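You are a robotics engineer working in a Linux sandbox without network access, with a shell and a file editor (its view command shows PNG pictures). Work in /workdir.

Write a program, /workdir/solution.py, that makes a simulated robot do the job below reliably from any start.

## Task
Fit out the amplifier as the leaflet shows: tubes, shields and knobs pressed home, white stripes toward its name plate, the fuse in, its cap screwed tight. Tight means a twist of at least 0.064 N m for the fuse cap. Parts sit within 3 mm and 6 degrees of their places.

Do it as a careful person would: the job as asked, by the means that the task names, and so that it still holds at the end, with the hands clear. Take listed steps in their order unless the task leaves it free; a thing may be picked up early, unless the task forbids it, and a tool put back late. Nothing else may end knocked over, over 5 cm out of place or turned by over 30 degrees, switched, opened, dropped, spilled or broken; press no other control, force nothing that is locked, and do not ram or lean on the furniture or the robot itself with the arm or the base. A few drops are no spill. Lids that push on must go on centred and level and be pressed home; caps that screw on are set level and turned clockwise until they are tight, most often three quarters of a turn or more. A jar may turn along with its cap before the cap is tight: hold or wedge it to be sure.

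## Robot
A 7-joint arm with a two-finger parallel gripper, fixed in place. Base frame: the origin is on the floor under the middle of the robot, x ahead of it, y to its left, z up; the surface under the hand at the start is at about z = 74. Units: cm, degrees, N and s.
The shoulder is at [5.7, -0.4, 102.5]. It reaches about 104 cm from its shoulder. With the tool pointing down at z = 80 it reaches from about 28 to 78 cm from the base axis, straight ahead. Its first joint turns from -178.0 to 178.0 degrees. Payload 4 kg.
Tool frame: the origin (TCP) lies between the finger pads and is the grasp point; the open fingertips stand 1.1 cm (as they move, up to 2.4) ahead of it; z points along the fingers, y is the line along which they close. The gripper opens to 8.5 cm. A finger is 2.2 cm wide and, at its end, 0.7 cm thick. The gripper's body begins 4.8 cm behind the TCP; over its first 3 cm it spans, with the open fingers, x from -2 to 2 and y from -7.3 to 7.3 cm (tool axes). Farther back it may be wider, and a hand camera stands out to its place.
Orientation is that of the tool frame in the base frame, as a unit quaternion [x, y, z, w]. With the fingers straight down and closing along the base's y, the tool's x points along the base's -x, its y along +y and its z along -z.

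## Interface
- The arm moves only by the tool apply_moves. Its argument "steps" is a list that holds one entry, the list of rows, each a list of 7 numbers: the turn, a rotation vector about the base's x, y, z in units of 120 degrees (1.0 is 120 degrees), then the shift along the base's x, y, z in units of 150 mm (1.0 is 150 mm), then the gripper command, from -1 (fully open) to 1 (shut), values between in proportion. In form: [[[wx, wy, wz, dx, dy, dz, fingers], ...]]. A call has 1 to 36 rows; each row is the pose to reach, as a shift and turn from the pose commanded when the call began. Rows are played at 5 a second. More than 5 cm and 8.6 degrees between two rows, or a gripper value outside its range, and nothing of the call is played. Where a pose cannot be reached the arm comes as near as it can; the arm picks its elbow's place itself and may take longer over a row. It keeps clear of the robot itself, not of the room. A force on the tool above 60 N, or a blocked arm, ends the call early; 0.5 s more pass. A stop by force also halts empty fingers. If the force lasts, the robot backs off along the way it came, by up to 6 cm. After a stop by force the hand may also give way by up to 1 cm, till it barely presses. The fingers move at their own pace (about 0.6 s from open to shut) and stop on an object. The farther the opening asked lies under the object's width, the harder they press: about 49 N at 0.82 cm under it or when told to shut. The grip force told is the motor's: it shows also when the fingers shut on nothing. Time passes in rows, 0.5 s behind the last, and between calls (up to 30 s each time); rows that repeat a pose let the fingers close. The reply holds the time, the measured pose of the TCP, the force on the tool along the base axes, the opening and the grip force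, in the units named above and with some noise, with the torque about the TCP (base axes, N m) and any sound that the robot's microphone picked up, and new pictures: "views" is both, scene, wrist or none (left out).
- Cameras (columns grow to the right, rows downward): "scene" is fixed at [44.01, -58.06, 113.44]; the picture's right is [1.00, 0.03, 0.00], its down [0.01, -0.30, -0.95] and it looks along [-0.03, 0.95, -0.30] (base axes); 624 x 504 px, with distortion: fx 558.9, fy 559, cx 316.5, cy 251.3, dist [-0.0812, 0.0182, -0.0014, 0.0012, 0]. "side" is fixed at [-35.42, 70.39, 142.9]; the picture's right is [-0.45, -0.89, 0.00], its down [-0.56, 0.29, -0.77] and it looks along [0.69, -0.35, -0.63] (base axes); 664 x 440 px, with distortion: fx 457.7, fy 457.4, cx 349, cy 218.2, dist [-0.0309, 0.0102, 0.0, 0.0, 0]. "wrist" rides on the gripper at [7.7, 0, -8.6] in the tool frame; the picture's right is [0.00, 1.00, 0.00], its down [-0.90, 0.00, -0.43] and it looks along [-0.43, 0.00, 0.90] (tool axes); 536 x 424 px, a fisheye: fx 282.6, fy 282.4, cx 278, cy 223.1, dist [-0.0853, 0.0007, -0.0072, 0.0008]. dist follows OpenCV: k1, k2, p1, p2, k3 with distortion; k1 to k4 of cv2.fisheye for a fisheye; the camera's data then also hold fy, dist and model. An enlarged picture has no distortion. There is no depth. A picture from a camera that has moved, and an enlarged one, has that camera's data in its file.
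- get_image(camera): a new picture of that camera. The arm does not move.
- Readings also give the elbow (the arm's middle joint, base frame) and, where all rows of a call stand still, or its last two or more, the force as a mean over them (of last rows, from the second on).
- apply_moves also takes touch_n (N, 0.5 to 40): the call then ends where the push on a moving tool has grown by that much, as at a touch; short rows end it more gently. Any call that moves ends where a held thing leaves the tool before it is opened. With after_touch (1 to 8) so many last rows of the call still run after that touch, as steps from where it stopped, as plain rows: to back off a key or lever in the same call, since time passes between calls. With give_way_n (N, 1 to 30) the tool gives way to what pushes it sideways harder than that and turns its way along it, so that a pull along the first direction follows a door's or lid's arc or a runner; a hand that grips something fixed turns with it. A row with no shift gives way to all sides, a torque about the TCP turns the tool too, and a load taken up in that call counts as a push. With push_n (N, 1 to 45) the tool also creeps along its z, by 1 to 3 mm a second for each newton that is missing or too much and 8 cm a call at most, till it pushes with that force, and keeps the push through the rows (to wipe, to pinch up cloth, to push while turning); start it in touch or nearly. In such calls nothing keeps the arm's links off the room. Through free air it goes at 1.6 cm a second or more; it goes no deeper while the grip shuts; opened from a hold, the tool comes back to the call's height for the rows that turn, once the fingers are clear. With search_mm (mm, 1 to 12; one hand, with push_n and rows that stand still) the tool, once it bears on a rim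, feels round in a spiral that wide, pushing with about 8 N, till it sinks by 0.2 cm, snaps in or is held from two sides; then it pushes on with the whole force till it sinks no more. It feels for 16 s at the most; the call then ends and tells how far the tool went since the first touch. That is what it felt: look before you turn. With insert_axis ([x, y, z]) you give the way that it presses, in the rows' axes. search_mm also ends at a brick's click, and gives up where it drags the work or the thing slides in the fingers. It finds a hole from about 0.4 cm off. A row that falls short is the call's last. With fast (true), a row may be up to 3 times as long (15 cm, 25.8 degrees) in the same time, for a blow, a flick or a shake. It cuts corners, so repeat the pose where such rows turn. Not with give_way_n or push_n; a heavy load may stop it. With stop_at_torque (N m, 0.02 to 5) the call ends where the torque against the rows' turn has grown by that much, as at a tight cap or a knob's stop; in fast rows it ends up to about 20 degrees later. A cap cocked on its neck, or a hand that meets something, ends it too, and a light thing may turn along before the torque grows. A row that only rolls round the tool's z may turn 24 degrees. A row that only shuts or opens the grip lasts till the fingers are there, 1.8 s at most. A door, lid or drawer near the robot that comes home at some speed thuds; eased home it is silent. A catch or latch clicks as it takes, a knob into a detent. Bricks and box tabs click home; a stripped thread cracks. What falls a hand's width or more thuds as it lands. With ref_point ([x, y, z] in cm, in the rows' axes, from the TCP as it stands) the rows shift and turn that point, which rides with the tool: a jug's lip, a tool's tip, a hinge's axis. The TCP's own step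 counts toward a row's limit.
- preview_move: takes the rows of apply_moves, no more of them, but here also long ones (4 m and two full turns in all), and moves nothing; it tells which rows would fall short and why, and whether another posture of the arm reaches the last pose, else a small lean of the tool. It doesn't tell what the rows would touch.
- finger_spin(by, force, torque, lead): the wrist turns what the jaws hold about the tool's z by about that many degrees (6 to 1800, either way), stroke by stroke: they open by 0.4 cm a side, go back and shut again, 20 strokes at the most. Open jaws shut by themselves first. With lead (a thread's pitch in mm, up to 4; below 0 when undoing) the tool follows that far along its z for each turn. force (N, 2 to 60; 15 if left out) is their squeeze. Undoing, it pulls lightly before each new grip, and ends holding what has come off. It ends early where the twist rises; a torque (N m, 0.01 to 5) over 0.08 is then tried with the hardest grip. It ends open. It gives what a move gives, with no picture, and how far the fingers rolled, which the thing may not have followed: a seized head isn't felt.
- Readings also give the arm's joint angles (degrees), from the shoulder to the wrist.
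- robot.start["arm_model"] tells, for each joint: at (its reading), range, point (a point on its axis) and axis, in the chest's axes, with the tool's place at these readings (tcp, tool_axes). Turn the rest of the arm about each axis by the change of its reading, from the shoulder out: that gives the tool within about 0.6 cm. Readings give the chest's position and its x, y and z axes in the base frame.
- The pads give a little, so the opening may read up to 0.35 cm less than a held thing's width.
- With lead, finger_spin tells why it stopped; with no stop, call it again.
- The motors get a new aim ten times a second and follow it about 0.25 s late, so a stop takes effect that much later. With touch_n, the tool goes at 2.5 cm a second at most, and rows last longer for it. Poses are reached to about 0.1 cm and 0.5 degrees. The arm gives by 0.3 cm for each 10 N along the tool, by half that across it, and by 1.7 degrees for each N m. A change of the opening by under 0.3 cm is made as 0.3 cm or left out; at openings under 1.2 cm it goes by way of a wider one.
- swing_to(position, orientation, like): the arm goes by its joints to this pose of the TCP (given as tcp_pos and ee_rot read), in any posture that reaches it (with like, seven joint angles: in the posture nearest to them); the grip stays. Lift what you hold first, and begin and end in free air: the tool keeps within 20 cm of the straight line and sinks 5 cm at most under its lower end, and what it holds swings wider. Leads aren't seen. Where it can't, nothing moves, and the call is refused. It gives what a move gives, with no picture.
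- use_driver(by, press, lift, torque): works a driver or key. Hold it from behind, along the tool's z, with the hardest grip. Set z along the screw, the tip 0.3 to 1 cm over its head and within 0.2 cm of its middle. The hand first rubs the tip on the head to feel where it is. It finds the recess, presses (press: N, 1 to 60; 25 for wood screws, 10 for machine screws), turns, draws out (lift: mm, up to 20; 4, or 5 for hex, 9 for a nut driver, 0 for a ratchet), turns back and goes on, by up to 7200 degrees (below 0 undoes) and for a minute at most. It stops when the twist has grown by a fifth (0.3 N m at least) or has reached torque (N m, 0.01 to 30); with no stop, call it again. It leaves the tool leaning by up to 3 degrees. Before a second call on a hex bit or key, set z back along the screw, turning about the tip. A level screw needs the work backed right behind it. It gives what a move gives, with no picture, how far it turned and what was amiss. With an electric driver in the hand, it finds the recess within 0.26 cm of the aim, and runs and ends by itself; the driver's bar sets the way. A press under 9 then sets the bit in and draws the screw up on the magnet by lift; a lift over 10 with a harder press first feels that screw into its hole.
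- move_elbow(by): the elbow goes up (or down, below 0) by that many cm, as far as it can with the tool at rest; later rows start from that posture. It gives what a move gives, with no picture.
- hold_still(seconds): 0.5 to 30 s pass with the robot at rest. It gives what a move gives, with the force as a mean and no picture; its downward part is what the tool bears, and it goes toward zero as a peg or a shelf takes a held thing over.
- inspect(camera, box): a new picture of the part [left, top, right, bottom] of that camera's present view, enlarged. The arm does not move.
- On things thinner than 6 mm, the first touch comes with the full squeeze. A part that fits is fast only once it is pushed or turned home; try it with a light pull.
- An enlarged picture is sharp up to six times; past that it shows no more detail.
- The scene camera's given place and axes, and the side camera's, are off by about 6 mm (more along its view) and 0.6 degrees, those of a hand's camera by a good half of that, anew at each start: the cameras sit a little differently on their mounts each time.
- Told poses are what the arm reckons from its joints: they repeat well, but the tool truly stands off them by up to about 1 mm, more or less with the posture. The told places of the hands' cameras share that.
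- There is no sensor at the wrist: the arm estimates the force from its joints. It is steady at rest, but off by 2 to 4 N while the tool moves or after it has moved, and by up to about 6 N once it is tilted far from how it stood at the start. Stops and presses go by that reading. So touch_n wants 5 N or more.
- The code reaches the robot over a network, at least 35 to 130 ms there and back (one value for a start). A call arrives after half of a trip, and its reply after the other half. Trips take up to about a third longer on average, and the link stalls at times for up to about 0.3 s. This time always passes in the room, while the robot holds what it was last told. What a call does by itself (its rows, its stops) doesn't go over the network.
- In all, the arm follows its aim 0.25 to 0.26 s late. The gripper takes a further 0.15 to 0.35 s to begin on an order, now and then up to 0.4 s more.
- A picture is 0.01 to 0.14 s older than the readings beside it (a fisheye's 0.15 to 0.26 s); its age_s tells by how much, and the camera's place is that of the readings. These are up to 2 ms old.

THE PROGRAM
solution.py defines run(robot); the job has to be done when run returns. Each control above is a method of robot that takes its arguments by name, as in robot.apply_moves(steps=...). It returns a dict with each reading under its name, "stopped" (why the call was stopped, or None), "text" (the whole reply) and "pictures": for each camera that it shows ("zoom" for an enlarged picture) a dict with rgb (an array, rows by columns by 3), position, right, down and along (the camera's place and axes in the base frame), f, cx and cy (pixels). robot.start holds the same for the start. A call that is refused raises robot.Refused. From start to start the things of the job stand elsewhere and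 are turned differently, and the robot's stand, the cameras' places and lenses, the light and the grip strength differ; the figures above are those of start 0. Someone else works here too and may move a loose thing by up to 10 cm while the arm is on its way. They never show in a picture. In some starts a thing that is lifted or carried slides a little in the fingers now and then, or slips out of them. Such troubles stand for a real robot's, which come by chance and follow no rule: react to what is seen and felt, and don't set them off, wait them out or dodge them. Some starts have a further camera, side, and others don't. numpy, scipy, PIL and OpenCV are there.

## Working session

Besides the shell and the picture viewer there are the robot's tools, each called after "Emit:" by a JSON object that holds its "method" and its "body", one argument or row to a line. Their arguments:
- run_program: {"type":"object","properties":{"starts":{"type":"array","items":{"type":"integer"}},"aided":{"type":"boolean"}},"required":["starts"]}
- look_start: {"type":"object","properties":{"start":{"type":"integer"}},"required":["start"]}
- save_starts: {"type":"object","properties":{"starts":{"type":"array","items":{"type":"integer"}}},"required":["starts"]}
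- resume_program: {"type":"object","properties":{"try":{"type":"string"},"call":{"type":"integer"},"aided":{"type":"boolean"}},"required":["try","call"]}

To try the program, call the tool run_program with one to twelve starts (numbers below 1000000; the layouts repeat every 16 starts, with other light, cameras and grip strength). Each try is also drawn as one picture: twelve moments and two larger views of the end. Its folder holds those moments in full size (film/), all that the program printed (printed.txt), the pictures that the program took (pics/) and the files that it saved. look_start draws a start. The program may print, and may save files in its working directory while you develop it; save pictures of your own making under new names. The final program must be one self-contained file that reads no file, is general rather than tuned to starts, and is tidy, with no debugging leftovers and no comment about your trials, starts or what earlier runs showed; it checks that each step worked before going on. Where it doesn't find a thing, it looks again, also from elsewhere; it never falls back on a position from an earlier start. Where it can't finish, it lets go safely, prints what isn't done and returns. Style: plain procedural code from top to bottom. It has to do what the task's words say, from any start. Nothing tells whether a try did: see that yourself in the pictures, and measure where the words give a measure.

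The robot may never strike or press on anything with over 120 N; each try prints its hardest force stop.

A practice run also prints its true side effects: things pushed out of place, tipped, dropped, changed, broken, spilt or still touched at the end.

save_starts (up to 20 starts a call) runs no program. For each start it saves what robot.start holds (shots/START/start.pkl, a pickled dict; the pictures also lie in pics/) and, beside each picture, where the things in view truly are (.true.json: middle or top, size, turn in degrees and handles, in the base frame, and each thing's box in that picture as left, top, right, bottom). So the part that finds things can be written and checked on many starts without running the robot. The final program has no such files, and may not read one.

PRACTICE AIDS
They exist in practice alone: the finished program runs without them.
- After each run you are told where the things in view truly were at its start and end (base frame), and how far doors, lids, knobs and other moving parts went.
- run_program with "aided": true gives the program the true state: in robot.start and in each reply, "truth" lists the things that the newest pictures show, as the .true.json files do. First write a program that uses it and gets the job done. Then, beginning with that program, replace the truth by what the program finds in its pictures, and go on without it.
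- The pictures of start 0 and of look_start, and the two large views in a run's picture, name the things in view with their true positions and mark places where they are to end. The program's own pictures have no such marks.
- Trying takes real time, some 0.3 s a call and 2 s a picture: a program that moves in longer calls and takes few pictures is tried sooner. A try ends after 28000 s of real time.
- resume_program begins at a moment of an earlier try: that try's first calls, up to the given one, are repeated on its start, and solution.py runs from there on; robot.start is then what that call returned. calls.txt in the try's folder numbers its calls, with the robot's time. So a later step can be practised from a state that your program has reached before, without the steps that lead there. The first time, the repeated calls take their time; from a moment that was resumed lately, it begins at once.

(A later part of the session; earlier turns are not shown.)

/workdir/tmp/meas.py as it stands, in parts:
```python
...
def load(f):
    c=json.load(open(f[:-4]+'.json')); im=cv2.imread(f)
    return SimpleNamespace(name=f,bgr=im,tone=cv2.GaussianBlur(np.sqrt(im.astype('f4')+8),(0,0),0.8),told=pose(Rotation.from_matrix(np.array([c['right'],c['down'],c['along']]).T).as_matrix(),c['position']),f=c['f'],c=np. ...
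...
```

```bash
cd /workdir && cat src/55_amplifier.py src/60_parts.py src/65_stripes.py
```

```text
# ---------------------------------------------------------------- finding the amplifier

def socket_edges(eye):
    """The outer rims of the six sockets' tops, in the amplifier's frame."""
    spokes = ring(np.arange(0, 360, 10))
    points = [spot + spokes * shape.radius for shape, spot in FITTINGS[:6]]
    return np.vstack(points), np.tile(np.cross(EZ, spokes), (6, 1))


def guess_amplifier(job, shot):
    """The likeliest poses of the amplifier in one wide picture, from the pattern of its sockets."""
    cell, count = 0.25, 400
    origin = shot.told[:3, 3] * [1, 1, 0] - cell * count / 2 * np.array([1, 1, 0])
    cells = origin + np.pad(grid(np.arange(count), np.arange(count)) * cell, ((0, 0), (0, 1)))
    to_camera = inverse(camera_pose(job, shot))
    roundness = {}
    for shape, spot in FITTINGS[0], FITTINGS[3]:
        total = 0
        for radius in shape.radius, shape.rims[:, 1].min():
            for spoke in ring(np.arange(0, 360, 30)):
                pixels, normals = drawn(shot, place(to_camera, cells + spoke * radius + spot[2] * EZ),
                                        to_camera[:3, :3] @ np.cross(EZ, spoke))
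                total = total + edge_match(shot, pixels, normals, blur=0.7)
        roundness[shape.radius] = cv2.dilate(np.sqrt(np.maximum(total, 0)).reshape(count, count), np.ones((2, 2)))
    guesses = []
    for heading in range(0, 360, 3):
        total = sum(np.roll(roundness[shape.radius], -np.round(place(turn(EZ, heading), spot)[:2] / cell).astype(int),
                            axis=(0, 1)) for shape, spot in FITTINGS[:6])
        guesses.append((total.max(), shift(cells[np.argmax(total)]) @ turn(EZ, heading)))
    return [frame for _, frame in sorted(guesses, key=lambda guess: -guess[0])[:4]]


def fit_amplifier(job, shots, frame, reaches, screens=()):
    """The amplifier's pose near the given one that suits the shots, and how well its sockets match there."""
    def placed(values):
        return frame @ twist([values[0], values[1], values[2], 0, 0, values[3]])

    outline = visible_outline(job, socket_edges, screens)
    frame = placed(fit_outline(shots, outline, lambda values: in_cameras(job, shots, placed(values)), [1, 1, 0.5, 3], reaches))
    matches = outline_matches(shots, outline, in_cameras(job, shots, frame))
    return frame, matches.sum() / max(len(matches), 100 * len(shots))


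def calibrate(job, shots):
    """Fits how the hand camera truly sits, together with the amplifier's pose; tells how well the sockets match."""
    outline = visible_outline(job, socket_edges, [])
    sockets = BIG_SOCKETS + SMALL_SOCKETS
    seen = []
    for shot, frame in zip(shots, in_cameras(job, shots, job.amp)):
        frame, _ = fit_amplifier(job, [shot], shift(best_slide(shot, outline, frame, 1.8)) @ job.amp, [0.2, 0.15, 0.1])
        seen.append(unit(place(in_cameras(job, [shot], frame)[0], sockets)))
    amp = pose(job.amp[:3, :3], job.amp[:3, 3] * [1, 1, 0])
    spread = np.array([0.4, 0.4, 0.5, 0.5, 0.5, 0.5, 1, 1, 0.03, 2])

    def placing(values):
        job.camera_error = twist(values[:6])
        job.amp = amp @ twist([values[6], values[7], values[8], 0, 0, values[9]])
        return in_cameras(job, shots, job.amp)

    def misfit(values):
        return np.append(800 * (unit(place(placing(values), sockets)) - seen), values / spread)

    rough = least_squares(misfit, np.zeros(10), loss="soft_l1").x
    values = fit_outline(shots, outline, placing, spread, [0.15, 0.1, 0.08, 0.06], rough)
    return min(outline_matches([shot], outline, [frame]).mean() for shot, frame in zip(shots, placing(values)))


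def wide_views(job):
    """Wide pictures from where the hand stands, then from high above the table, all round the robot's front."""
    yield job.lens
    here = bearing(job.aim[:3, 3])
    for heading in sorted(range(-90, 91, 30), key=lambda heading: abs(heading - here)):
        travel(job, aloft(job, heading) @ turn(EY, 20))
        rest(job)
        yield read_picture(job, job.robot.get_image(camera="wrist")["pictures"]["wrist"])


def find_amplifier(job):
    """Finds the amplifier by its sockets, and calibrates the hand camera on them."""
    for shot in wide_views(job):
        frame, match = max((fit_amplifier(job, [shot], guess, [0.6, 0.4, 0.3]) for guess in guess_amplifier(job, shot)),
                           key=lambda result: result[1])
        if match < 0.35:
            continue
        sockets = place(frame, [0, 2, 81.3])
        overview = look_at(job, sockets, 13, 36)
        frame, match = max((fit_amplifier(job, [overview], guess, [0.6, 0.4, 0.2]) for guess in guess_amplifier(job, overview)),
                           key=lambda result: result[1])
        if match < 0.45:
            continue
        unknown, job.amp, sockets = job.unexplored, frame, place(frame, [0, 2, 81.3])
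        job.unexplored = [box(frame, (-80, 80), (20, 80), (0, 102)), box(frame, (-80, -19), (-40, 20), (0, 88)),
                          box(frame, (19, 80), (-40, 20), (0, 88))]
        outward = bearing(sockets - place(job.chest, job.arm["point"][1]))
        side = 1 if job.reading["joint angles"][6] > 0 else -1
        shots = [overview]
        for heading, height, reach in ((125, 45, 25), (70, 75, 22), (0, 55, 26), (-70, 45, 23), (-125, 70, 30)):
            way = ring(outward + side * heading) + np.tan(np.radians(height)) * EZ
            shots.append(look_at(job, sockets, 9, reach, way, eagerness=4))
        if calibrate(job, shots) > 0.45:
            return
        job.amp, job.unexplored, job.camera_error = None, unknown, np.eye(4)
    raise Trouble("the amplifier was not found")


def find_polygon(job, shots, corners, xs, ys, headings):
    """The pose, among these places in the amplifier's frame, of a thing with this rim; None if it is not there."""
    points, directions = polygon_outline(corners, 3.0)
    choices = grid(xs, ys, headings)
    frames = job.amp @ shift(choices * [1, 1, 0]) @ turn(EZ, choices[:, 2])
    total = 0
    for shot in shots:
        seen = inverse(camera_pose(job, shot)) @ frames
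        pixels, normals = drawn(shot, place(seen, points), directions @ np.swapaxes(seen[:, :3, :3], 1, 2))
        total = total + edge_match(shot, pixels, normals, blur=shot.focus[0] / 110).sum(axis=1)
    outline = visible_outline(job, lambda eye: polygon_outline(corners, 1.0), [])
    fits = []
    for frame in frames[np.argsort(-total)[:6]]:
        def placed(values):
            return frame @ twist([values[0], values[1], 0, 0, 0, values[2]])

        frame = placed(fit_outline(shots, outline, lambda values: in_cameras(job, shots, placed(values)),
                                   [1, 1, 3], [0.8, 0.6, 0.3]))
        matches = outline_matches(shots, outline, in_cameras(job, shots, frame))
        fits.append((matches.sum() / max(len(matches), 80), frame))
    match, frame = max(fits, key=lambda fit: fit[0])
    return frame if match > 0.4 else None


# ---------------------------------------------------------------- finding the parts

def middle(shape, frame):
    return place(frame, shape.length / 2 * EZ)


def tilt(frame):
    return angle(frame[..., :3, 2], EZ)


def colour_map(shot, colour):
    """From -1 to 1 for each pixel: how well it shows that colour."""
    if colour not in shot.fields:
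        red, green, blue = np.moveaxis(cv2.GaussianBlur(shot.rgb, (0, 0), 1.0) + 3, 2, 0)
        brightest = np.maximum(np.maximum(red, green), blue)
        level = np.median(brightest)
        shot.fields[colour] = np.clip({
            "black": lambda: (0.62 - brightest / level) / 0.15,
            "metal": lambda: np.minimum(brightest / level - 0.4, blue / brightest - 0.45) / 0.15,
            "red": lambda: (0.47 - green / red) / 0.12,
            "yellow": lambda: np.minimum(0.45 - blue / green, green / red - 0.5) / 0.1,
        }[colour](), -1, 1).astype(np.float32)
    return shot.fields[colour]


def painted_spots(shape, eye):
    """For each painted piece that the eye sees: its colour and points on it."""
    spokes = ring(np.arange(0, 360, 30))
    for (foot, head, lower, upper), colour in shape.paint:
        share = np.array([0.2, 0.5, 0.8])[:, None, None]
        points = spokes * (lower + share * (upper - lower)) + (foot + share * (head - foot)) * EZ
        facing = np.sum(unit(spokes * (head - foot) + (lower - upper) * EZ) * unit(eye - points), axis=-1)
        if np.any(facing > 0.3):
            yield colour, points[facing > 0.3]


def part_outline(job, shape, screens):
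    return visible_outline(job, lambda eye: round_outline(shape, eye, min(0.25, shape.radius / 4)), screens)


def part_match(job, shots, shape, frame, screens):
    """From about 0 to 1: how well the shots show such a part at this pose, by its edges and its colours."""
    frames = in_cameras(job, shots, frame)
    edges = outline_matches(shots, part_outline(job, shape, screens), frames)
    colours = [np.ones(1)]
    for shot, seen in zip(shots, frames):
        for colour, points in painted_spots(shape, inverse(seen)[:3, 3]):
            points = points[in_view(job, shot, place(frame, points), screens)]
            colours.append(sample(colour_map(shot, colour), project(shot, place(seen, points))))
    return edges.sum() / (len(edges) + 8) - 0.2 * (1 - np.concatenate(colours).mean())


def fit_part(job, shots, shape, frame, screens, reaches, spread=(0.5, 0.5, 0.5, 10, 10, 10), axes=np.eye(4)):
    """The part's pose near the given one that suits the shots best, and its match.

    spread tells how far it may have shifted along, and turned about, these axes through its middle.
    """
    pivot = pose(axes[:3, :3], middle(shape, frame))
    local = inverse(pivot) @ frame
    values = fit_outline(shots, part_outline(job, shape, screens),
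                         lambda values: in_cameras(job, shots, pivot @ twist(values) @ local), spread, reaches)
    frame = pivot @ twist(values) @ local
    return frame, part_match(job, shots, shape, frame, screens)


def resting_turns(shape):
    """Ways in which the part may be turned where it rests, with its middle at the origin."""
    tilts = [30, 60, 90, 105, 125, 150] if shape.length < 3 * shape.radius else [76, 90, 104]
    ways = grid(tilts, np.linspace(0, 360, int(5 * shape.length) + 8, endpoint=False))
    ways = ways if shape.holes else np.vstack([ways, grid([0, 180], [0])])
    return turn(EZ, ways[:, 1]) @ turn(EY, ways[:, 0]) @ shift(-shape.length / 2 * EZ)


def rough_poses(job, shots, shape, spots):
    """For each way of resting, the spot of a small patch where the part suits the shots best: (match, pose)."""
    keel = np.array([[max(lower, upper), 0, height] for foot, head, lower, upper in shape.hull
                     for height in np.linspace(foot, head, int((head - foot) / 1.5) + 2)])
    views = [(shot, inverse(camera_pose(job, shot))) for shot in shots]
    for frame in resting_turns(shape):
        underside = spots[:, None] + place(frame, keel)
        middles = spots + np.max(surface_height(job, underside) - underside[..., 2], axis=1)[:, None] * EZ
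        centre = np.median(middles, axis=0)
        matches = 0
        for shot, to_camera in views:
            seen = to_camera @ shift(centre) @ frame
            eye = inverse(seen)[:3, 3]
            points, directions = round_outline(shape, eye, 0.22 * np.sqrt(shape.length * shape.radius))
            pixels, normals = drawn(shot, place(seen, points), directions @ seen[:3, :3].T)
            slides = (project(shot, place(to_camera, middles)) - project(shot, place(to_camera, centre)))[:, None]
            blur = round(0.15 * shot.focus[0] / place(to_camera, spots[0])[2])
            matches = matches + blur / 2 * edge_match(shot, pixels + slides, normals, blur).mean(axis=1)
            colours = [sample(colour_map(shot, colour), project(shot, place(seen, points[::2])) + slides)
                       for colour, points in painted_spots(shape, eye)]
            matches -= 0.2 * (1 - np.hstack(colours).mean(axis=1)) if colours else 0
        yield matches.max(), shift(middles[np.argmax(matches)]) @ frame


def overlap(shape, frame, things):
    """How deep the part's core reaches into the things."""
    axis = place(frame, np.outer(np.linspace(0.6, shape.length - 0.6, 9), EZ))
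    return 0.5 * min(shape.radius, 1.0) - clearance(things, axis[None])[0]


def sightings(job, shots, kinds, point, span, without=()):
    """Fitted poses of such parts within span of the point, clear of all that is known: (match, kind, pose), best first."""
    things = obstacles(job, without)
    found = []
    for kind in sorted(set(kinds)):
        shape = SHAPES[kind]
        spots = np.pad(grid(*[np.arange(-6, 6.1, 0.25)] * 2), ((0, 0), (0, 1)))
        spots = point + spots[np.linalg.norm(spots, axis=1) < span + 0.3 * shape.length]
        spots[:, 2] = surface_height(job, spots)
        spots = spots[clearance(things, (spots + EZ)[:, None]) > 0.4]
        tried = []
        for _, frame in sorted(rough_poses(job, shots, shape, spots), key=lambda guess: -guess[0]) if len(spots) else ():
            if len(tried) < 5 and all(angle(frame[:3, 2], other[:3, 2]) > 25 or distance(frame, other) > 2 for other in tried):
                tried.append(frame)
                frame, match = fit_part(job, shots, shape, frame, things, [0.5, 0.4, 0.3, 0.2, 0.12, 0.08])
                if overlap(shape, frame, things) < 0:
                    found.append((match, kind, frame))
    return sorted(found, key=lambda sighting: (0.2 - sighting[0]) * SHAPES[sighting[1]].length ** 0.6)


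def oddness(job, shot, spots, things):
    """How little the surfaces at these spots look bare in the shot, from 0 to 1; -1 where it does not show them."""
    to_camera = inverse(camera_pose(job, shot))
    brightness = np.log(cv2.GaussianBlur(shot.rgb, (0, 0), 1.2).sum(axis=2) + 30)
    contrast = cv2.morphologyEx(brightness, cv2.MORPH_GRADIENT, np.ones((5, 5)))
    odd = np.maximum(np.clip((contrast - 0.12) / 0.15, 0, 1), np.clip(colour_map(shot, "black"), 0, 1) / 4)
    shown = in_view(job, shot, spots + 0.1 * EZ, things, border=8)
    return np.where(shown, sample(odd, project(shot, place(to_camera, spots))), -1)


def odd_places(job, shots, low, high, highest):
    """Places of an area (in the amplifier's frame) where the shots show something unexplained, the oddest first."""
    xs, ys = np.arange(low[0], high[0], 0.3), np.arange(low[1], high[1], 0.3)
    spots = place(job.amp, grid(xs, ys, [0]))
    spots[:, 2] = surface_height(job, spots)
    levels = spots[:, 2].reshape(len(xs), len(ys))
    plain = (ndimage.morphological_gradient(levels, 3) == 0) & (levels < highest)
    for hole in place(job.amp, BIG_HOLES + SMALL_HOLES + FUSE_HOLES):
        plain &= np.linalg.norm(spots - hole, axis=1).reshape(levels.shape) > 1.3
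    things = [(frame, half + 0.15 * is_round, is_round) for frame, half, is_round in obstacles(job)]
    total, weight = np.zeros(levels.shape), np.zeros(levels.shape)
    for shot in shots:
        odd = oddness(job, shot, spots, things).reshape(levels.shape)
        steepness = unit(shot.told[:3, 3] - spots)[:, 2].reshape(levels.shape) ** 20
        trust = ndimage.binary_erosion(odd >= 0) * plain * steepness
        total, weight = total + trust * odd, weight + trust
    density = (ndimage.gaussian_filter(total / (weight + 1e-6), 2.5)
               / (0.3 + 0.7 * ndimage.gaussian_filter(1.0 * (weight > 1e-6), 2.5)))
    peaks = np.flatnonzero((density == ndimage.maximum_filter(density, 9)) & (density > 0.12))
    return [(density.flat[peak], spots[peak] + EZ) for peak in peaks[np.argsort(-density.flat[peaks])]]


def in_hole(job, shape, hole):
    return job.amp @ shift(np.array(hole) - shape.sink * EZ)


def standing_sightings(job, shots, kinds):
    """Fitted poses of such parts in the holes made for them, the best first: (match, kind, pose)."""
    things = obstacles(job)
    found = []
    for kind in set(kinds):
        shape = SHAPES[kind]
        for hole in shape.holes:
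            frame, match = fit_part(job, shots, shape, in_hole(job, shape, hole), things, [0.15, 0.1], (0.05, 0.05, 0.03, 1, 1, 1))
            found.append((match, kind, frame))
    return sorted(found, key=lambda sighting: -sighting[0])


def missing_kinds(job):
    """The kinds of parts that the job needs and whose places are not known."""
    missing = [kind for kind, _ in STEPS]
    for part in job.parts:
        missing.remove(part.kind)
    return missing


def accept(job, found):
    """Takes the clear sightings of missing parts into the list of parts."""
    for match, kind, frame in found:
        shape = SHAPES[kind]
        others = [thing for part in job.parts for thing in hull_drums(part.shape, part.pose)]
        if match > SURE_MATCH and kind in missing_kinds(job) and overlap(shape, frame, others) < 0:
            job.parts.append(SimpleNamespace(kind=kind, shape=shape, pose=frame, fitted=False))
            log(job, "found", kind, round(match, 2), where(job, job.parts[-1]))


def survey(job, low, high):
    """Pictures from above of an area of the amplifier's frame, lane by lane."""
    xs, ys = (np.linspace(start, end, 2 * int(np.ceil((end - start) / 23)) + 1)[1::2] for start, end in zip(low, high))
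    return [look_at(job, place(job.amp, [x, y, 76]), 16, 37, eagerness=2)
            for lane, y in enumerate(ys) for x in xs[::-1 if lane % 2 else 1]]


def identify_parts(job, shots, low, high, highest):
    """Finds missing parts in an area that the shots show: in their holes, then by close looks at all that is odd."""
    accept(job, standing_sightings(job, shots, missing_kinds(job)))
    visited = []
    for least in (0.55, 0.4, 0.25):
        places = [spot for density, spot in odd_places(job, shots, low, high, highest) if density > least][:20]
        while places and missing_kinds(job):
            spot = places.pop(int(np.argmin(np.linalg.norm(places - job.aim[:3, 3], axis=1))) if least > 0.5 else 0)
            known = [thing for part in job.parts for thing in hull_drums(part.shape, part.pose)]
            if clearance(known, spot[None, None])[0] < 0.9 or any(np.linalg.norm(spot - other) < 1.5 for other in visited):
                continue
            visited.append(spot)
            close = [look_at(job, spot, 7.5, 25)]
            close.append(look_at(job, spot, 7.5, 25, earlier=close))
            accept(job, sightings(job, close, missing_kinds(job), spot, 1.6))
        if not missing_kinds(job):
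            break


def take_stock(job):
    """Surveys the table: the leaflet and the basket, which the hand has to keep clear of, and all the parts."""
    shots = survey(job, *WORK_AREA)
    amp = job.amp
    back = [look_at(job, place(amp, [x, 28, 86]), 24, 42, amp[:3, :3] @ [0, -0.6, 1]) for x in (-8, 14)]
    leaflet = find_polygon(job, back + shots[-4:-1], LEAFLET_FACE, np.arange(-30, 30), np.arange(15, 34, 0.7), np.arange(-24, 25, 2))
    side = [look_at(job, place(amp, [52, 18, 80]), 24, 42)]
    basket = find_polygon(job, side + shots[4:7], BASKET_RIM, np.arange(44, 66, 0.8), np.arange(5, 32, 0.8), np.arange(-90, 90, 3))
    job.bystanders = [box(amp, (-120, -58), (-12, 80), (0, 115))]
    job.bystanders += [box(amp, (-40, 40), (20, 80), (0, 101))] if leaflet is None else [
        box(leaflet @ shift(LEAFLET_FACE[0] * EZ) @ turn(EX, -30), (-21, 21), (0, 9), (-0.3, 30.1))]
    job.bystanders += [box(amp, (38, 80), (2, 60), (0, 86))] if basket is None else [
        box(basket, (-12.6, 12.6), (-15.6, 15.6), (0, 83)), box(basket, (-10, 10), (-12, 12), (0, 86))]
    job.unexplored = [box(amp, (-80, 80), (-40, 40), (0, 82))]
    identify_parts(job, shots, *WORK_AREA, highest=78)
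    job.unexplored = []


# ---------------------------------------------------------------- stripes

SPINS = np.arange(0, 360, 2)


def stripe_contrast(job, shot, shape, frame, screens):
    """For each spin of the part: how much whiter the shot is on its stripe than beside it, and how well that shows."""
    stripe = shape.stripe
    lines = stripe.points + np.multiply.outer([-0.85, -0.25, 0.25, 0.85], stripe.width * EX)[:, None]
    points = place(turn(EZ, SPINS), lines.reshape(-1, 3)).reshape(-1, 3)
    normals = place(turn(EZ, SPINS), np.tile(stripe.normals, (4, 1))).reshape(-1, 3)
    seen = inverse(camera_pose(job, shot)) @ frame
    eye = inverse(seen)[:3, 3]
    weight = np.maximum(np.sum(normals * unit(eye - points), axis=1) - 0.2, 0)
    weight *= in_view(job, shot, place(frame, points), screens) & ~self_hidden(shape, points, eye)
    white = np.log(sample(shot.rgb.min(axis=2), project(shot, place(seen, points))) + 15)
    weight, white = weight.reshape(len(SPINS), 4, -1).min(axis=1), white.reshape(len(SPINS), 4, -1)
    contrast = white[:, 1:3].min(axis=1) - white[:, ::3].max(axis=1)
    return np.sum(weight * contrast, axis=1), weight.sum(axis=1)


def find_stripe(job, shots, part, screens):
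    """Spins the part's pose to where the shots show its stripe, or else to the middle of the side that they don't show."""
    shape = SHAPES[part.kind]
    contrast, weight = np.sum([stripe_contrast(job, shot, shape, part.pose, screens) for shot in shots], axis=0)
    contrast = ndimage.gaussian_filter1d(contrast / (weight + 0.5), 1, mode="wrap")
    hidden = -ndimage.gaussian_filter1d(weight, 20, mode="wrap")
    seen = contrast.max() > 0.3
    job.ridge = np.round([contrast.max(), np.max(contrast[np.abs(wrapped(SPINS - SPINS[np.argmax(contrast)])) > 25]), weight[np.argmax(contrast)]], 2)
    part.shape = SimpleNamespace(**{**vars(shape), "stripe_seen": seen})
    part.pose = part.pose @ turn(EZ, SPINS[np.argmax(contrast if seen else hidden)])
    if seen:
        part.pose, _ = fit_part(job, shots, part.shape, part.pose, screens, [0.1, 0.08, 0.06], (0.1, 0.1, 0.1, 2, 2, 5))
```

```bash
cd /workdir && cat src/70_planning.py src/80_handling.py src/90_main.py dev/common.py dev/exp2.py build.sh dev/off.py
```

```text
# ---------------------------------------------------------------- choosing grasps

ROLLS = np.arange(0, 360, 15)


def side_grips(shape, pitches, pitch_cost=0.0):
    """Sound ways to hold the part by its sides: the tool's poses in the part's frame, their costs, the width held.

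    A pitch is the angle between the hand and the part's axis; 0 takes it from above.
    """
    low, high = shape.grip
    heights = np.linspace(low + 0.2, high - 0.1, 7)
    choices = grid(pitches, heights, [0.3, 0.6, 1.1], [0, 180])
    tools = (shift(choices[:, 1:2] * EZ) @ turn(EY, choices[:, 0]) @ FINGERS_DOWN @ turn(EZ, choices[:, 3])
             @ shift((choices[:, 2:3] - fingertip_reach(shape.width)) * EZ))
    line = np.outer(np.linspace(low, high, 60), EZ)
    x, _, z = np.moveaxis(place(inverse(tools), line) - fingertip_reach(shape.width) * EZ, -1, 0)
    contact = ((np.abs(x) < 1.05) & (z < -0.05) & (z > -3.7)).mean(axis=1) * (high - low)
    points, margins = hand_points(shape.width)
    room = clearance(hull_drums(shape, np.eye(4)), place(tools, points), margins - 0.1 * (margins == 0.1))
    cost = 3 / (contact + 0.01) + 0.5 / choices[:, 2] * np.sin(np.radians(choices[:, 0])) ** 2 + pitch_cost * choices[:, 0]
    sound = (room > -0.07) & (contact > 0.65)
    return tools[sound], cost[sound], shape.width


def end_grips(shape):
    """Ways to hold a short part by its two ends, in the same form."""
    choices = grid([0.1, 0.5], [0, 180])
    tools = (shift(shape.length / 2 * EZ) @ turn(EY, -90) @ turn(EZ, 90 + choices[:, 1])
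             @ shift((choices[:, :1] - fingertip_reach(shape.length)) * EZ))
    return tools, 4 - 2 * choices[:, 0], shape.length


def pose_costs(job, tools, width, opening, things, care):
    """What it costs to have the hand at each of these poses, shut to the width and open; infinite where it can't be."""
    flat = tools.reshape(-1, 4, 4)
    cost, room = np.full(len(flat), np.inf), np.zeros(len(flat))
    left = np.flatnonzero((flat[:, 2, 2] < -0.3) & (np.abs(flat[:, 2, 1]) < 0.55))
    for tool in job.refused:
        left = left[(distance(flat[left], tool) > 3) | (np.sum(flat[left, :3, :3] * tool[:3, :3], axis=(1, 2)) < 2.85)]
    corners = np.vstack([place(frame, grid(*[[-1, 1]] * 3) * half) for frame, half, _ in hand_boxes(width)[:2]])
    points, margins = hand_points(opening)
    margins = np.append(np.zeros(len(corners)), margins - (1 - care) * np.minimum(margins, 0.7))
    points = np.vstack([corners, points])
    for chosen in (slice(len(corners)), slice(None, None, 9), slice(None)):
        room[left] = clearance(things, place(flat[left], points[chosen]), margins[chosen], cap=1.2)
        left = left[room[left] > 0.14]
    if len(left):
        strain = np.maximum(*(postures(job, shift(rise * EZ) @ flat[left])[1] for rise in (0, 4.5)))
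        cost[left] = strain + 0.5 / room[left] + (angle(flat[left, :3, 2], -EZ) / 50) ** 2 + 4 * np.abs(flat[left, 2, 1])
    return cost.reshape(tools.shape[:-2])


def moves(job, part, grips, goals, spin_cost):
    """For each goal (cost, pose) that the part can be brought to, spun about its axis, the cheapest move; best first."""
    kinds, kind_cost, width = grips
    things = obstacles(job, [part])
    level = bearing(part.pose[2]) if tilt(part.pose) % 172 > 8 else 0
    grasps = turn(EZ, ROLLS)[None] @ kinds[:, None]
    spins = (ROLLS[None] - ROLLS[:, None] - level) % 360
    found = []
    for tightness, gap, care in ((0, 1.1, 1.0), (1.5, 0.55, 1.0), (5, 0.55, 0.3)):
        if found and found[0].cost < tightness + 7:
            break
        taking = pose_costs(job, part.pose @ turn(EZ, level) @ grasps, width, width + gap, things, care)
        usable = np.isfinite(taking).any(axis=1)
        taking = (taking + kind_cost[:, None] + tightness)[usable]
        for goal_cost, goal in goals if usable.any() else ():
            leaving = pose_costs(job, goal @ grasps[usable], width, width + gap, things, care)
            total = goal_cost + taking[:, :, None] + leaving[:, None] + spin_cost(spins)
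            kind, first, last = np.unravel_index(np.argmin(total), total.shape)
            if np.isfinite(total.min()):
                found.append(SimpleNamespace(cost=total.min(), grasp=turn(EZ, level) @ grasps[usable][kind, first], width=width,
                                             opening=width + gap, goal=goal @ turn(EZ, spins[first, last])))
        found.sort(key=lambda move: move.cost)
    return found


def free_poses(job, part, stances, count):
    """Some poses for the part on level, free places that are handy for the arm: (cost, pose).

    A stance is the part's pose over a spot whose x axis points at the robot.
    """
    shape, shoulder = part.shape, place(job.chest, job.arm["point"][1])
    spots = place(job.amp, grid(np.arange(-46, 47, 1.5), np.arange(-12, 19, 1.5), [0]))
    spots[:, 2] = surface_height(job, spots)
    spots = spots[spots[:, 2] < BLOCK_TOP]
    frames = ((shift(spots) @ turn(EZ, bearing(shoulder - spots)))[:, None] @ stances).reshape(-1, 4, 4)
    spots = np.repeat(spots, len(stances), axis=0)
    axis = place(frames, np.outer(np.linspace(0.3, shape.length - 0.3, 5), EZ))
    around = axis[:, :, None] + (shape.radius + 0.8) * ring(np.arange(0, 360, 45))
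    level = np.all(surface_height(job, around) == spots[:, 2, None, None], axis=(1, 2))
    others = [(frame, half, is_round) for frame, half, is_round in obstacles(job, [part])
              if is_round or frame[2, 3] + half[2] > RACK_TOP + 1]
    free = clearance(others, axis, cap=9.0) - shape.radius
    cost = (6 / np.maximum(free, 0.1) + ((np.hypot(*(spots - shoulder)[:, :2].T) - 48) / 12) ** 2
            + distance(frames, part.pose) / 50)
    found = []
    for index in np.flatnonzero(level & (free > 1.2))[np.argsort(cost[level & (free > 1.2)])]:
        if len(found) < count and all(distance(frames[index], frame) + angle(frames[index, :3, 2], frame[:3, 2]) / 8 > 7
                                      for _, frame in found):
            found.append((cost[index], frames[index]))
    return found


def stands(job, part):
    """Upright poses to set the part down in: free holes for a part on pins, else free spots (cost, pose)."""
    if not part.shape.holes:
        return free_poses(job, part, np.eye(4)[None], 5)
    others = [other.pose for other in job.parts if other is not part]
    frames = [in_hole(job, part.shape, hole) for hole in part.shape.holes]
    return [(np.hypot(*frame[:2, 3]) / 20, frame) for frame in frames if all(distance(frame, other) > 2.5 for other in others)]


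def beds(job, part):
    """Lying poses on free spots, with the part's head to the robot's side (cost, pose)."""
    shape = part.shape
    stances = shift(shape.radius * EZ) @ turn(EZ, [-80, -40, 40, 80]) @ turn(EY, 90) @ shift(-shape.length / 2 * EZ)
    return free_poses(job, part, stances, 8)


def any_spin(spins):
    return 0 * spins


def stripe_in_line(spins):
    return np.where(spins == 0, 0, np.inf)


def stripe_to_front(spins):
    return np.abs(wrapped(spins)) / 120


def moves_home(job, part, home):
    """Ways to take the upright part from above and bring it to its place."""
    grips = side_grips(part.shape, [0] if part.kind == "fuse cap" else [0, 8, 16], pitch_cost=0.25)
    return moves(job, part, grips, [(0, home)], stripe_in_line if part.shape.stripe else any_spin)


def moves_upright(job, part):
    """Ways to set the part down on its foot, somewhere else."""
    slant = tilt(part.pose)
    grips = side_grips(part.shape, [0, 8, 15, 30, 45] if slant < 60 else [35, 45, 55, 63, 70])
    goals = [(cost, goal) for cost, goal in stands(job, part) if slant > 8 or distance(goal, part.pose) > 3]
    return moves(job, part, grips, goals, stripe_to_front if part.shape.stripe else any_spin) if slant < 135 else []


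def moves_to_bed(job, part):
    """Ways to lay the part down on a free place."""
    shape, goals = part.shape, beds(job, part)
    found = moves(job, part, side_grips(shape, [45, 60, 75, 90, 105, 120, 135]), goals, any_spin)
    if shape.length < FULL_OPENING - 1.5 and not shape.holes and abs(tilt(part.pose) - 90) < 20:
        found += moves(job, part, end_grips(shape), goals, any_spin)
    return sorted(found, key=lambda move: move.cost)


def plan_move(job, part, home):
    """The next move for the part: home if it stands upright, else onto its foot, else to lie where it can be stood up.

    Also tells whether it goes home.
    """
    if tilt(part.pose) < 8 and (part.shape.stripe_seen or not part.shape.stripe):
        for move in moves_home(job, part, home):
            return move, True
    upright = moves_upright(job, part)
    if upright and upright[0].cost < 12.5:
        return upright[0], False
    was = part.pose
    for move in moves_to_bed(job, part)[:5]:
        part.pose = move.goal
        following = moves_upright(job, part)
        part.pose = was
        if following and (not upright or max(move.cost, following[0].cost) + 3 < upright[0].cost):
            return move, False
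    if upright:
        return upright[0], False
    raise Trouble(f"no way to take the {part.kind}")


# ---------------------------------------------------------------- handling a part

def forget(job, part):
    job.parts = [other for other in job.parts if other is not part]


def picture_size(shape):
    return max(shape.length / 2, shape.radius) + 1.3


def locate(job, part):
    """Measures the part's pose and stripe from two sides; tells whether it is still there."""
    shape, point = SHAPES[part.kind], middle(part.shape, part.pose)
    screens = obstacles(job, [part])
    set_fingers(job, FULL_OPENING)
    upright = tilt(part.pose) < 8
    if upright and shape.stripe and shape.holes:
        sides = [0.65 * part.pose[:3, :3] @ ring(heading) + EZ for heading in (-125, -55)]
    else:
        sides = [EZ, EZ] if upright else [EZ + 0.5 * part.pose[:3, 2], EZ - 0.5 * part.pose[:3, 2]]
    shots = []
    for side in sides:
        shots.append(look_at(job, point, picture_size(shape) + 0.7, 17 + shape.length / 2, side, shots, [part], eagerness=2))
    frame, match = fit_part(job, shots, shape, part.pose, screens, [0.3, 0.2, 0.12, 0.08])
    log(job, "located", part.kind, round(match, 2), np.round(distance(frame, part.pose), 2))
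    if match < SURE_MATCH:
        return False
    part.pose = frame
    if shape.stripe:
        find_stripe(job, shots, part, screens)
        log(job, "stripe", job.ridge)
    log(job, where(job, part))
    return True


def over(part, tool, opening):
    """The tool's pose lifted till its fingertips are a little higher than the part."""
    tips = np.vstack([place(frame, grid(*[[-1, 1]] * 3) * half) for frame, half, _ in hand_boxes(opening, tool)[:2]])
    return shift((place(part.pose, hull_points(part.shape))[:, 2].max() + 0.8 - tips[:, 2].min()) * EZ) @ tool


def take(job, part, move):
    """Grips the part as planned, after a last look at it from just above; tells whether it was there."""
    shape = part.shape
    set_fingers(job, move.opening)
    travel(job, over(part, part.pose @ move.grasp, move.opening))
    shot = snap(job, middle(shape, part.pose), picture_size(shape))
    frame, match = fit_part(job, [shot], shape, part.pose, obstacles(job, [part]), [0.3, 0.2, 0.1, 0.06],
                            (0.15, 0.15, 0.02, 0.3, 0.3, 3))
    log(job, "last look", round(match, 2), np.round((frame - part.pose)[:3, 3], 2), np.round(turn_between(part.pose, frame), 1))
    if match < SURE_MATCH:
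        return False
    part.pose = frame
    tool = part.pose @ move.grasp
    if not glide(job, over(part, tool, move.opening), tool, step=0.6, touch_n=12):
        raise Trouble(f"the hand met something on its way down to the {part.kind}")
    rest(job)
    log(job, "at", np.round((tool_pose(job) - tool)[:3, 3], 2), np.round(turn_between(tool, tool_pose(job)), 1), job.reading["wrist_force"])
    job.in_hand = inverse(tool_pose(job)) @ part.pose
    set_fingers(job, 0)
    rest(job)
    log(job, "shut", job.reading["finger_gap"], job.reading["grasp_force"], job.reading["wrist_force"], np.round((tool_pose(job) - tool)[:3, 3], 2))
    if abs(job.reading["finger_gap"] - move.width + 0.1) > 0.35:
        raise Trouble(f"the fingers missed the {part.kind}")
    job.held = part
    glide(job, shift((shape.sink + 1.5) * EZ) @ tool, step=0.8)
    return True


def measure_held(job):
    """Measures how the part sits in the hand."""
    shape = job.held.shape
    rest(job)
    tool = tool_pose(job)
    shot = snap(job, middle(shape, tool @ job.in_hand), picture_size(shape))
    frame, match = fit_part(job, [shot], shape, tool @ job.in_hand, [], [0.3, 0.2, 0.1, 0.06], (0.1, 0.1, 0.1, 2, 2, 2), tool)
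    log(job, "held", round(match, 2), "foot", np.round((inverse(tool) @ frame - job.in_hand)[:3, 3], 2),
        "turn", np.round(turn_between(job.in_hand, inverse(tool) @ frame), 1), "now", np.round((inverse(tool) @ frame)[:3, 2:].T, 3).tolist())
    job.in_hand = inverse(tool) @ frame


def let_go(job, opening):
    """Opens the fingers and lifts them off the part."""
    part, job.held = job.held, None
    part.pose = tool_pose(job) @ job.in_hand
    set_fingers(job, opening)
    glide(job, over(part, job.aim, opening), step=1.0)


def holding_at(job, goal, height=0.0):
    """The tool's pose that has the held part this high above the goal."""
    return shift(height * EZ) @ goal @ inverse(job.in_hand)


def height_over(job, goal):
    return (tool_pose(job) @ job.in_hand - goal)[2, 3]


def put_down(job, move):
    """Sets the held part down on a free place or in a hole of the rack."""
    sink = job.held.shape.sink if tilt(move.goal) < 8 else 0
    measure_held(job)
    travel(job, holding_at(job, move.goal, sink + 1.2))
    measure_held(job)
    glide(job, holding_at(job, move.goal, sink + 0.3), step=0.5)
    state(job, "over")
    glide(job, holding_at(job, move.goal, -0.2), step=0.1, touch_n=7)
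    state(job, "down")
    if sink and height_over(job, move.goal) > 0.3:
        play(job, np.array([job.aim] * 3), push_n=8, search_mm=5, insert_axis=[0, 0, -1])
        state(job, "searched")
    let_go(job, move.opening)


def start_job(robot):
    start = robot.start
    job = SimpleNamespace(robot=robot, arm={name: np.array(value, float) for name, value in start["arm_model"].items()},
                          chest=pose(np.array(start["chest axes"]).T, start["chest position"]), opening=FULL_OPENING,
                          camera_error=np.eye(4), heard="", amp=None, parts=[], held=None, in_hand=None,
                          bystanders=[], refused=[], unexplored=[box(np.eye(4), (-200, 200), (-200, 200), (0, 100.5))])
    note(job, start)
    job.lens = read_picture(job, start["pictures"]["wrist"])
    return job


import pickle, time


def slim(s):
    return SimpleNamespace(rgb=s.rgb.astype(np.uint8), told=s.told, opening=s.opening, focus=s.focus, centre=s.centre, fisheye=s.fisheye)


def keep(name, job, shots=(), **more):
    pickle.dump(dict(shots=[slim(s) for s in shots], amp=job.amp, camera_error=job.camera_error, arm=job.arm, chest=job.chest, bystanders=job.bystanders,
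                     t=job.reading["t"], lens=slim(job.lens), opening=job.opening, aim=job.aim, in_hand=job.in_hand,
                     held=[i for i, p in enumerate(job.parts) if p is job.held],
                     parts=[dict({k: v for k, v in vars(p).items() if k != "shape"}, seen=p.shape.stripe_seen) for p in job.parts], **more), open(name, "wb"))


def resumed_job(robot, path):
    d = pickle.load(open(path, "rb"))
    if "lens" not in d:
        number = int(path.split("start")[1].split("/")[0])
        c = pickle.load(open(f"/workdir/shots/{number}/start.pkl", "rb"))["pictures"]["wrist"]
        d["lens"] = SimpleNamespace(told=None, opening=8.5, rgb=c["rgb"], focus=np.array([c["f"], c["fy"]]), centre=np.array([c["cx"], c["cy"]]), fisheye=c["dist"])
    job = SimpleNamespace(robot=robot, arm=d["arm"], chest=d["chest"], opening=d.get("opening", FULL_OPENING), camera_error=d["camera_error"], amp=d["amp"],
                          held=None, in_hand=d.get("in_hand"), bystanders=d["bystanders"], refused=[], unexplored=[], lens=d["lens"])
    job.parts = [SimpleNamespace(shape=SimpleNamespace(**{**vars(SHAPES[p["kind"]]), "stripe_seen": p.get("seen", False)}), **p) for p in d["parts"]]
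    for index in d.get("held", []):
        job.held = job.parts[index]
    note(job, robot.hold_still(seconds=0.5), d.get("aim"))
    return job


def log(job, *words):
    with open("log.txt", "a") as file:
        print(f"{job.reading.get('t', 0):6.1f}", *words, file=file)


def where(job, part):
    frame = inverse(job.amp) @ part.pose
    return f"foot {np.round(frame[:3, 3], 2).tolist()} tilt {tilt(frame):.1f} az {bearing(frame[:3, 2]):.0f} spin {bearing(frame[:3, 0]):.1f}"


def state(job, label):
    r = job.reading
    foot = "" if job.held is None else np.round((inverse(job.amp) @ tool_pose(job) @ job.in_hand)[:3, 3], 2).tolist()
    log(job, label, foot, "F", r["wrist_force"], "T", r["ft_torque"], "gap", r["finger_gap"], "stop:", r["stopped"], [l for l in r["text"].split("\n")[10:] if not l.startswith(("chest", "joints allow", "elbow", "stopped in row"))])


def pull_test(job, goal):
    out = []
    for _ in range(5):
        glide(job, shift(0.13 * EZ) @ job.aim)
        rest(job)
        out.append((round(float(height_over(job, goal)), 2), job.reading["wrist_force"][2]))
        if out[-1][1] < -7:
            break
    log(job, "pull", out, {k: v for k, v in job.reading.items() if "sound" in k or "heard" in k})
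    return out[-1][1] < -7


def run(robot):
    job = resumed_job(robot, "/workdir/runs/011_start0/stock.pkl")
    for index in (1, 3, 6, 9, 11, 10):
        kind, (fitting, spot) = STEPS[index]
        part = min([p for p in job.parts if p.kind == kind and not p.fitted], key=lambda p: np.hypot(*p.pose[:2, 3]))
        home = job.amp @ shift([spot[0], spot[1], part.shape.seat])
        log(job, "=====", kind)
        for _ in range(4):
            locate(job, part)
            move, final = plan_move(job, part, home)
            log(job, "move", final, round(angle(move.grasp[:3, 2], -EZ)), round(move.cost, 1))
            take(job, part, move)
            if final:
                break
            put_down(job, move)
        rim = (86.1 if kind == "shield" else 83.4 if kind == "fuse cap" else spot[2]) - part.shape.seat
        travel(job, holding_at(job, move.goal, rim + 0.8))
        measure_held(job)
        glide(job, holding_at(job, move.goal, rim + 0.3))
        keep(f"over{index}.pkl", job, move=move)
        glide(job, holding_at(job, move.goal, -0.6), step=0.07 if kind != "shield" else 0.15, touch_n=5)
        state(job, "touch")
        if kind == "fuse cap":
            keep("cap.pkl", job, move=move)
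            snap(job, place(job.amp, spot), 3)
            break
        if not pull_test(job, move.goal) and kind != "fuse":
            for force in (10, 15, 20, 26, 33, 42):
                glide(job, holding_at(job, move.goal, 0.1))
                play(job, np.array([job.aim] * 8), push_n=force)
                state(job, f"push {force}")
                glide(job, holding_at(job, move.goal, 0.0))
                if pull_test(job, move.goal):
                    break
        glide(job, holding_at(job, move.goal, -0.1))
        state(job, "end")
        let_go(job, move.opening)
        snap(job, place(job.amp, spot), 4)
        part.fitted = True
#!/bin/bash
# build.sh [extra dev files]  -> solution.py
cd /workdir; cat src/*.py "$@" > solution.py; python3 -m py_compile solution.py
"""offline helpers: exec'd on top of the library"""
import sys, pickle, json, time, glob, re, os
sys.path.insert(0, '/workdir')
for _f in sorted(glob.glob('/workdir/src/*.py')):
    exec(compile(open(_f).read(), _f, 'exec'))
from mont import mont
np.set_printoptions(precision=2, suppress=True, linewidth=200)

def blank_job(start=0):
    s = pickle.load(open(f'/workdir/shots/{start % 16}/start.pkl', 'rb'))
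    return start_job(SimpleNamespace(start=s))

def load_png(job, f, opening=8.5):
    c = json.load(open(f[:-4] + '.json')); c['rgb'] = cv2.imread(f)[..., ::-1]
    job.reading = dict(job.reading, finger_gap=opening)
    s = read_picture(job, c); s.name = f
    return s

def revive(job, s):
    c = dict(rgb=s.rgb, right=s.told[:3, 0], down=s.told[:3, 1], along=s.told[:3, 2], position=s.told[:3, 3], f=s.focus[0], fy=s.focus[1], cx=s.centre[0], cy=s.centre[1], dist=s.fisheye)
    job.reading = dict(job.reading, finger_gap=s.opening)
    return read_picture(job, c)

def load_pkl(f):
    d = pickle.load(open(f, 'rb'))
    job = blank_job(); job.amp, job.camera_error, job.arm, job.chest = d['amp'], d['camera_error'], d['arm'], d['chest']
    return job, [revive(job, s) for s in d['shots']], d

def canvas(shot, scale=1):
    im = np.ascontiguousarray(shot.rgb[..., ::-1].astype(np.uint8))
    return cv2.resize(im, None, fx=scale, fy=scale, interpolation=cv2.INTER_CUBIC) if scale != 1 else im

def dots(im, shot, local, colour=(0, 255, 0), scale=1):
    for u in (project(shot, local) + 0.5) * scale - 0.5:
        if 0 <= u[0] < im.shape[1] - 1 and 0 <= u[1] < im.shape[0] - 1:
            im[int(round(u[1])), int(round(u[0]))] = colour
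    return im

def log(job, *words): print(*words)

def where(job, part):
    frame = inverse(job.amp) @ part.pose
    return f"foot {np.round(frame[:3, 3], 2).tolist()} tilt {tilt(frame):.1f} az {bearing(frame[:3, 2]):.0f} spin {bearing(frame[:3, 0]):.1f}"

def load_stock(f):
    d = pickle.load(open(f, 'rb'))
    job = blank_job(); job.amp, job.camera_error, job.arm, job.chest, job.bystanders = d['amp'], d['camera_error'], d['arm'], d['chest'], d['bystanders']
    job.parts = [SimpleNamespace(shape=SHAPES[p['kind']], kind=p['kind'], pose=p['pose'], fitted=p['fitted']) for p in d['parts']]
    job.unexplored = []
    return job

def overlay(job, shot, shape, frame, size=400, span=None, screens=(), centre=None):
    c = middle(shape, frame) if centre is None else centre
    local = place(inverse(camera_pose(job, shot)), c); u = project(shot, local)
    r = max(8, int((span or (max(shape.length / 2, shape.radius) + 0.7)) * shot.focus[0] / local[2])); k = size / (2 * r)
    M = np.array([[k, 0, size / 2 - k * u[0]], [0, k, size / 2 - k * u[1]]])
    im = cv2.warpAffine(canvas(shot), M, (size, size), flags=cv2.INTER_CUBIC)
    seen = in_cameras(job, [shot], frame)[0]
    pts, _ = part_outline(job, shape, list(screens))(shot, seen)
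    for p in project(shot, place(seen, pts)) if len(pts) else ():
        cv2.circle(im, tuple(np.round((M[:, :2] @ p + M[:, 2]) * 16).astype(int).tolist()), 18, (0, 255, 0), -1, cv2.LINE_AA, 4)
    return im

def sheet(ims, cols=4, out='/workdir/tmp/a.png'):
    ims = list(ims) + [np.zeros_like(ims[0])] * (-len(ims) % cols)
    cv2.imwrite(out, np.vstack([np.hstack(ims[i:i + cols]) for i in range(0, len(ims), cols)]))
```

View /workdir/start0/pics/000_scene.png

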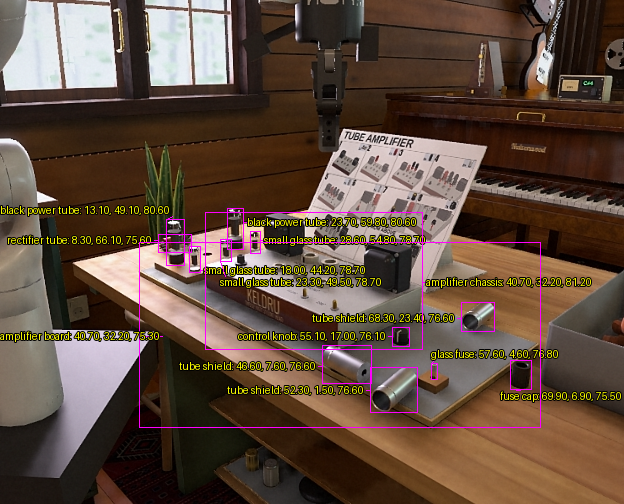

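```bash
cd /workdir && ls runs | tail -8; ls runs/015*; tail -32 runs/015*/log.txt | cut -c1-260; tail -5 runs/015*/calls.txt; python3 -c "
import json
d=json.load(open('shots/0/pics/'+[f for f in __import__('os').listdir('shots/0/pics') if 'scene' in f and 'true' in f][0]))
for t in (d if isinstance(d,list) else d.get('things',d)): print(str(t)[:230])
" | head -30
```

```text
012_start13
012_start14
012_start15
012_start8
012_start9
013_start0
014_start0
015_start0
calls.txt
film
film.png
log.txt
over1.pkl
over11.pkl
over3.pkl
over6.pkl
over9.pkl
pics
printed.txt
solution.py
 694.8 shut 2.07 48.2 [0.9, -1.8, 0.9] [-0.03  0.01  0.06]
 699.5 held 0.75 foot [ 0.03  0.04 -0.01] turn [ 0.8  1.1 -0.2] now [[-0.02, 0.016, -1.0], [-0.001, 0.037, 3.081]]
 706.1 touch [6.95, -7.12, 80.57] F [-1.4, -1.2, 2.1] T [0.06, -0.22, 0.01] gap 2.07 stop: stopped in row 26: the force on the tool changed by as much as was asked; the commanded pose now lies on the row's line, as far along as the tool got []
 716.1 pull [(0.19, 1.8), (0.28, 1.8), (0.4, 0.8), (0.53, 0.7), (0.66, 0.5)] {}
 719.0 push 10 [7.0, -7.14, 80.54] F [-2.7, -0.2, 9.9] T [0.18, -0.39, -0.05] gap 2.07 stop: None []
 729.8 pull [(0.04, 8.1), (0.04, 6.0), (0.05, 3.9), (0.06, 1.8), (0.1, -0.1)] {}
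 732.7 push 15 [6.98, -7.12, 80.43] F [-1.8, 1.4, 15.3] T [-0.07, -0.04, -0.1] gap 2.07 stop: None ['heard: snap']
 743.7 pull [(-0.07, 14.2), (-0.07, 9.9), (-0.07, 7.7), (-0.07, 5.6), (-0.07, 1.2)] {}
 746.6 push 20 [6.99, -7.13, 80.42] F [-1.9, -1.3, 19.5] T [0.12, -0.01, 0.01] gap 2.07 stop: None []
 757.4 pull [(-0.09, 19.1), (-0.09, 17.0), (-0.1, 12.7), (-0.1, 10.6), (-0.1, 8.5)] {}
 760.4 push 26 [7.0, -7.12, 80.38] F [-2.9, -0.5, 25.1] T [0.07, 0.04, 0.08] gap 2.07 stop: None []
 771.1 pull [(-0.13, 25.4), (-0.14, 23.0), (-0.14, 18.9), (-0.14, 16.9), (-0.14, 14.7)] {}
 774.1 push 33 [7.01, -7.13, 80.13] F [-3.7, 1.1, 32.9] T [-0.16, 0.28, 0.1] gap 2.07 stop: None []
 784.9 pull [(-0.37, 26.9), (-0.37, 24.3), (-0.37, 22.5), (-0.37, 17.8), (-0.37, 16.2)] {}
 787.8 push 42 [7.02, -7.13, 80.1] F [-4.4, 1.4, 43.2] T [-0.22, 0.39, 0.13] gap 2.07 stop: None []
 798.6 pull [(-0.4, 32.3), (-0.4, 27.7), (-0.4, 26.1), (-0.4, 23.4), (-0.4, 19.1)] {}
 799.3 end [7.04, -7.13, 80.1] F [2.8, 5.1, 17.0] T [-0.13, 0.24, 0.13] gap 2.07 stop: None []
 803.5 ===== fuse cap
 814.3 located fuse cap 0.77 0.04
 814.3 foot [38.57, 2.79, 77.01] tilt 178.9 az -143 spin -135.0
 814.3 move False 135 9.6
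 831.9 last look 0.67 [-0.03 -0.03 -0.  ] [ 0. -0. -0.]
 835.3 at [ 0.02 -0.    0.07] [-0.1 -0.   0.2] [-0.4, -1.2, -0.6]
 837.8 shut 2.28 48.8 [0.1, -2.0, -0.2] [ 0.01 -0.    0.06]
 840.0 held 0.59 foot [ 0.01  0.01 -0.01] turn [0.2 0.6 0.2] now [[-0.701, -0.006, 0.713], [1.111, 0.031, 0.991]]
 850.5 held 0.53 foot [-0.08 -0.09 -0.06] turn [-0.4  1.3 -0.4] now [[-0.684, 0.003, 0.729], [1.032, -0.055, 0.933]]
 851.8 over [42.19, -12.9, 75.48] F [0.6, -1.6, -1.0] T [0.19, 0.03, 0.11] gap 2.28 stop: None []
 853.4 down [42.18, -12.93, 75.16] F [-2.2, -0.6, 3.9] T [0.08, -0.11, 0.06] gap 2.28 stop: None []
 868.0 located fuse cap 0.34 0.13
 868.0 foot [42.31, -12.91, 75.18] tilt 91.5 az 142 spin -130.0
 868.0 move False 63 8.9
 878.4 last look 0.22 [0.07 0.01 0.  ] [-0.  -0.   0.5]
673 871.5 s apply_moves
674 875.9 s swing_to
675 877.1 s apply_moves
676 878.4 s hold_still
677 878.4 s inspect
{'name': 'glass fuse', 'centre': [57.6, 4.6, 76.8], 'size': [0.6, 0.6, 3.2], 'yaw': -45.0, 'tilt': 0, 'foot_top_z': [75.2, 78.4], 'box': [431, 363, 437, 379]}
{'name': 'rectifier tube', 'centre': [8.3, 66.1, 75.6], 'size': [3.2, 3.1, 8.1], 'yaw': 136.0, 'tilt': 90, 'foot_top_z': [73.4, 77.8], 'box': [158, 234, 191, 252]}
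{'name': 'black power tube', 'centre': [13.1, 49.1, 80.6], 'size': [3.2, 3.1, 9.9], 'yaw': -45.0, 'tilt': 0, 'foot_top_z': [75.6, 85.5], 'box': [166, 219, 184, 265]}
{'name': 'black power tube', 'centre': [23.7, 59.8, 80.6], 'size': [3.2, 3.1, 9.9], 'yaw': -45.0, 'tilt': 0, 'foot_top_z': [75.6, 85.5], 'box': [227, 208, 243, 249]}
{'name': 'small glass tube', 'centre': [18.0, 44.2, 78.7], 'size': [2.1, 2.0, 5.6], 'yaw': -45.0, 'tilt': 0, 'foot_top_z': [75.9, 81.5], 'box': [189, 246, 200, 272]}
{'name': 'tube shield', 'centre': [46.6, 7.6, 76.6], 'size': [2.9, 2.9, 6.4], 'yaw': -136.0, 'tilt': 90, 'foot_top_z': [74.9, 78.4], 'box': [322, 345, 371, 383]}
{'name': 'small glass tube', 'centre': [23.3, 49.5, 78.7], 'size': [2.1, 2.0, 5.6], 'yaw': -45.0, 'tilt': 0, 'foot_top_z': [75.9, 81.5], 'box': [220, 239, 231, 261]}
{'name': 'tube shield', 'centre': [52.3, 1.5, 76.6], 'size': [2.9, 2.9, 6.4], 'yaw': -40.0, 'tilt': 89, 'foot_top_z': [74.8, 78.4], 'box': [370, 367, 417, 412]}
{'name': 'small glass tube', 'centre': [28.6, 54.8, 78.7], 'size': [2.1, 2.0, 5.6], 'yaw': -45.0, 'tilt': 0, 'foot_top_z': [75.9, 81.5], 'box': [250, 231, 260, 253]}
{'name': 'tube shield', 'centre': [68.3, 23.4, 76.6], 'size': [2.9, 2.9, 6.4], 'yaw': 139.0, 'tilt': 91, 'foot_top_z': [74.8, 78.4], 'box': [461, 302, 494, 331]}
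{'name': 'control knob', 'centre': [55.1, 17.0, 76.1], 'size': [2.5, 2.5, 1.9], 'yaw': -36.0, 'tilt': 0, 'foot_top_z': [75.2, 77.1], 'box': [392, 327, 409, 346]}
{'name': 'control knob', 'centre': [70.4, 28.3, 74.9], 'size': [2.5, 2.5, 1.9], 'yaw': 139.0, 'tilt': 0, 'foot_top_z': [74.0, 75.9]}
{'name': 'fuse cap', 'centre': [69.9, 6.9, 75.5], 'size': [2.3, 2.3, 3.0], 'yaw': -49.0, 'tilt': 180, 'foot_top_z': [74.0, 77.0], 'box': [510, 360, 531, 389]}
{'name': 'amplifier chassis', 'centre': [40.7, 32.2, 81.2], 'size': [34.0, 20.0, 12.0], 'yaw': -45.0, 'tilt': 0, 'foot_top_z': [75.2, 87.2], 'box': [205, 212, 422, 349]}
{'name': 'amplifier board', 'centre': [40.7, 32.2, 75.3], 'size': [72.0, 28.0, 2.6], 'yaw': -45.0, 'tilt': 0, 'foot_top_z': [74.0, 76.6], 'box': [139, 242, 540, 427]}
```

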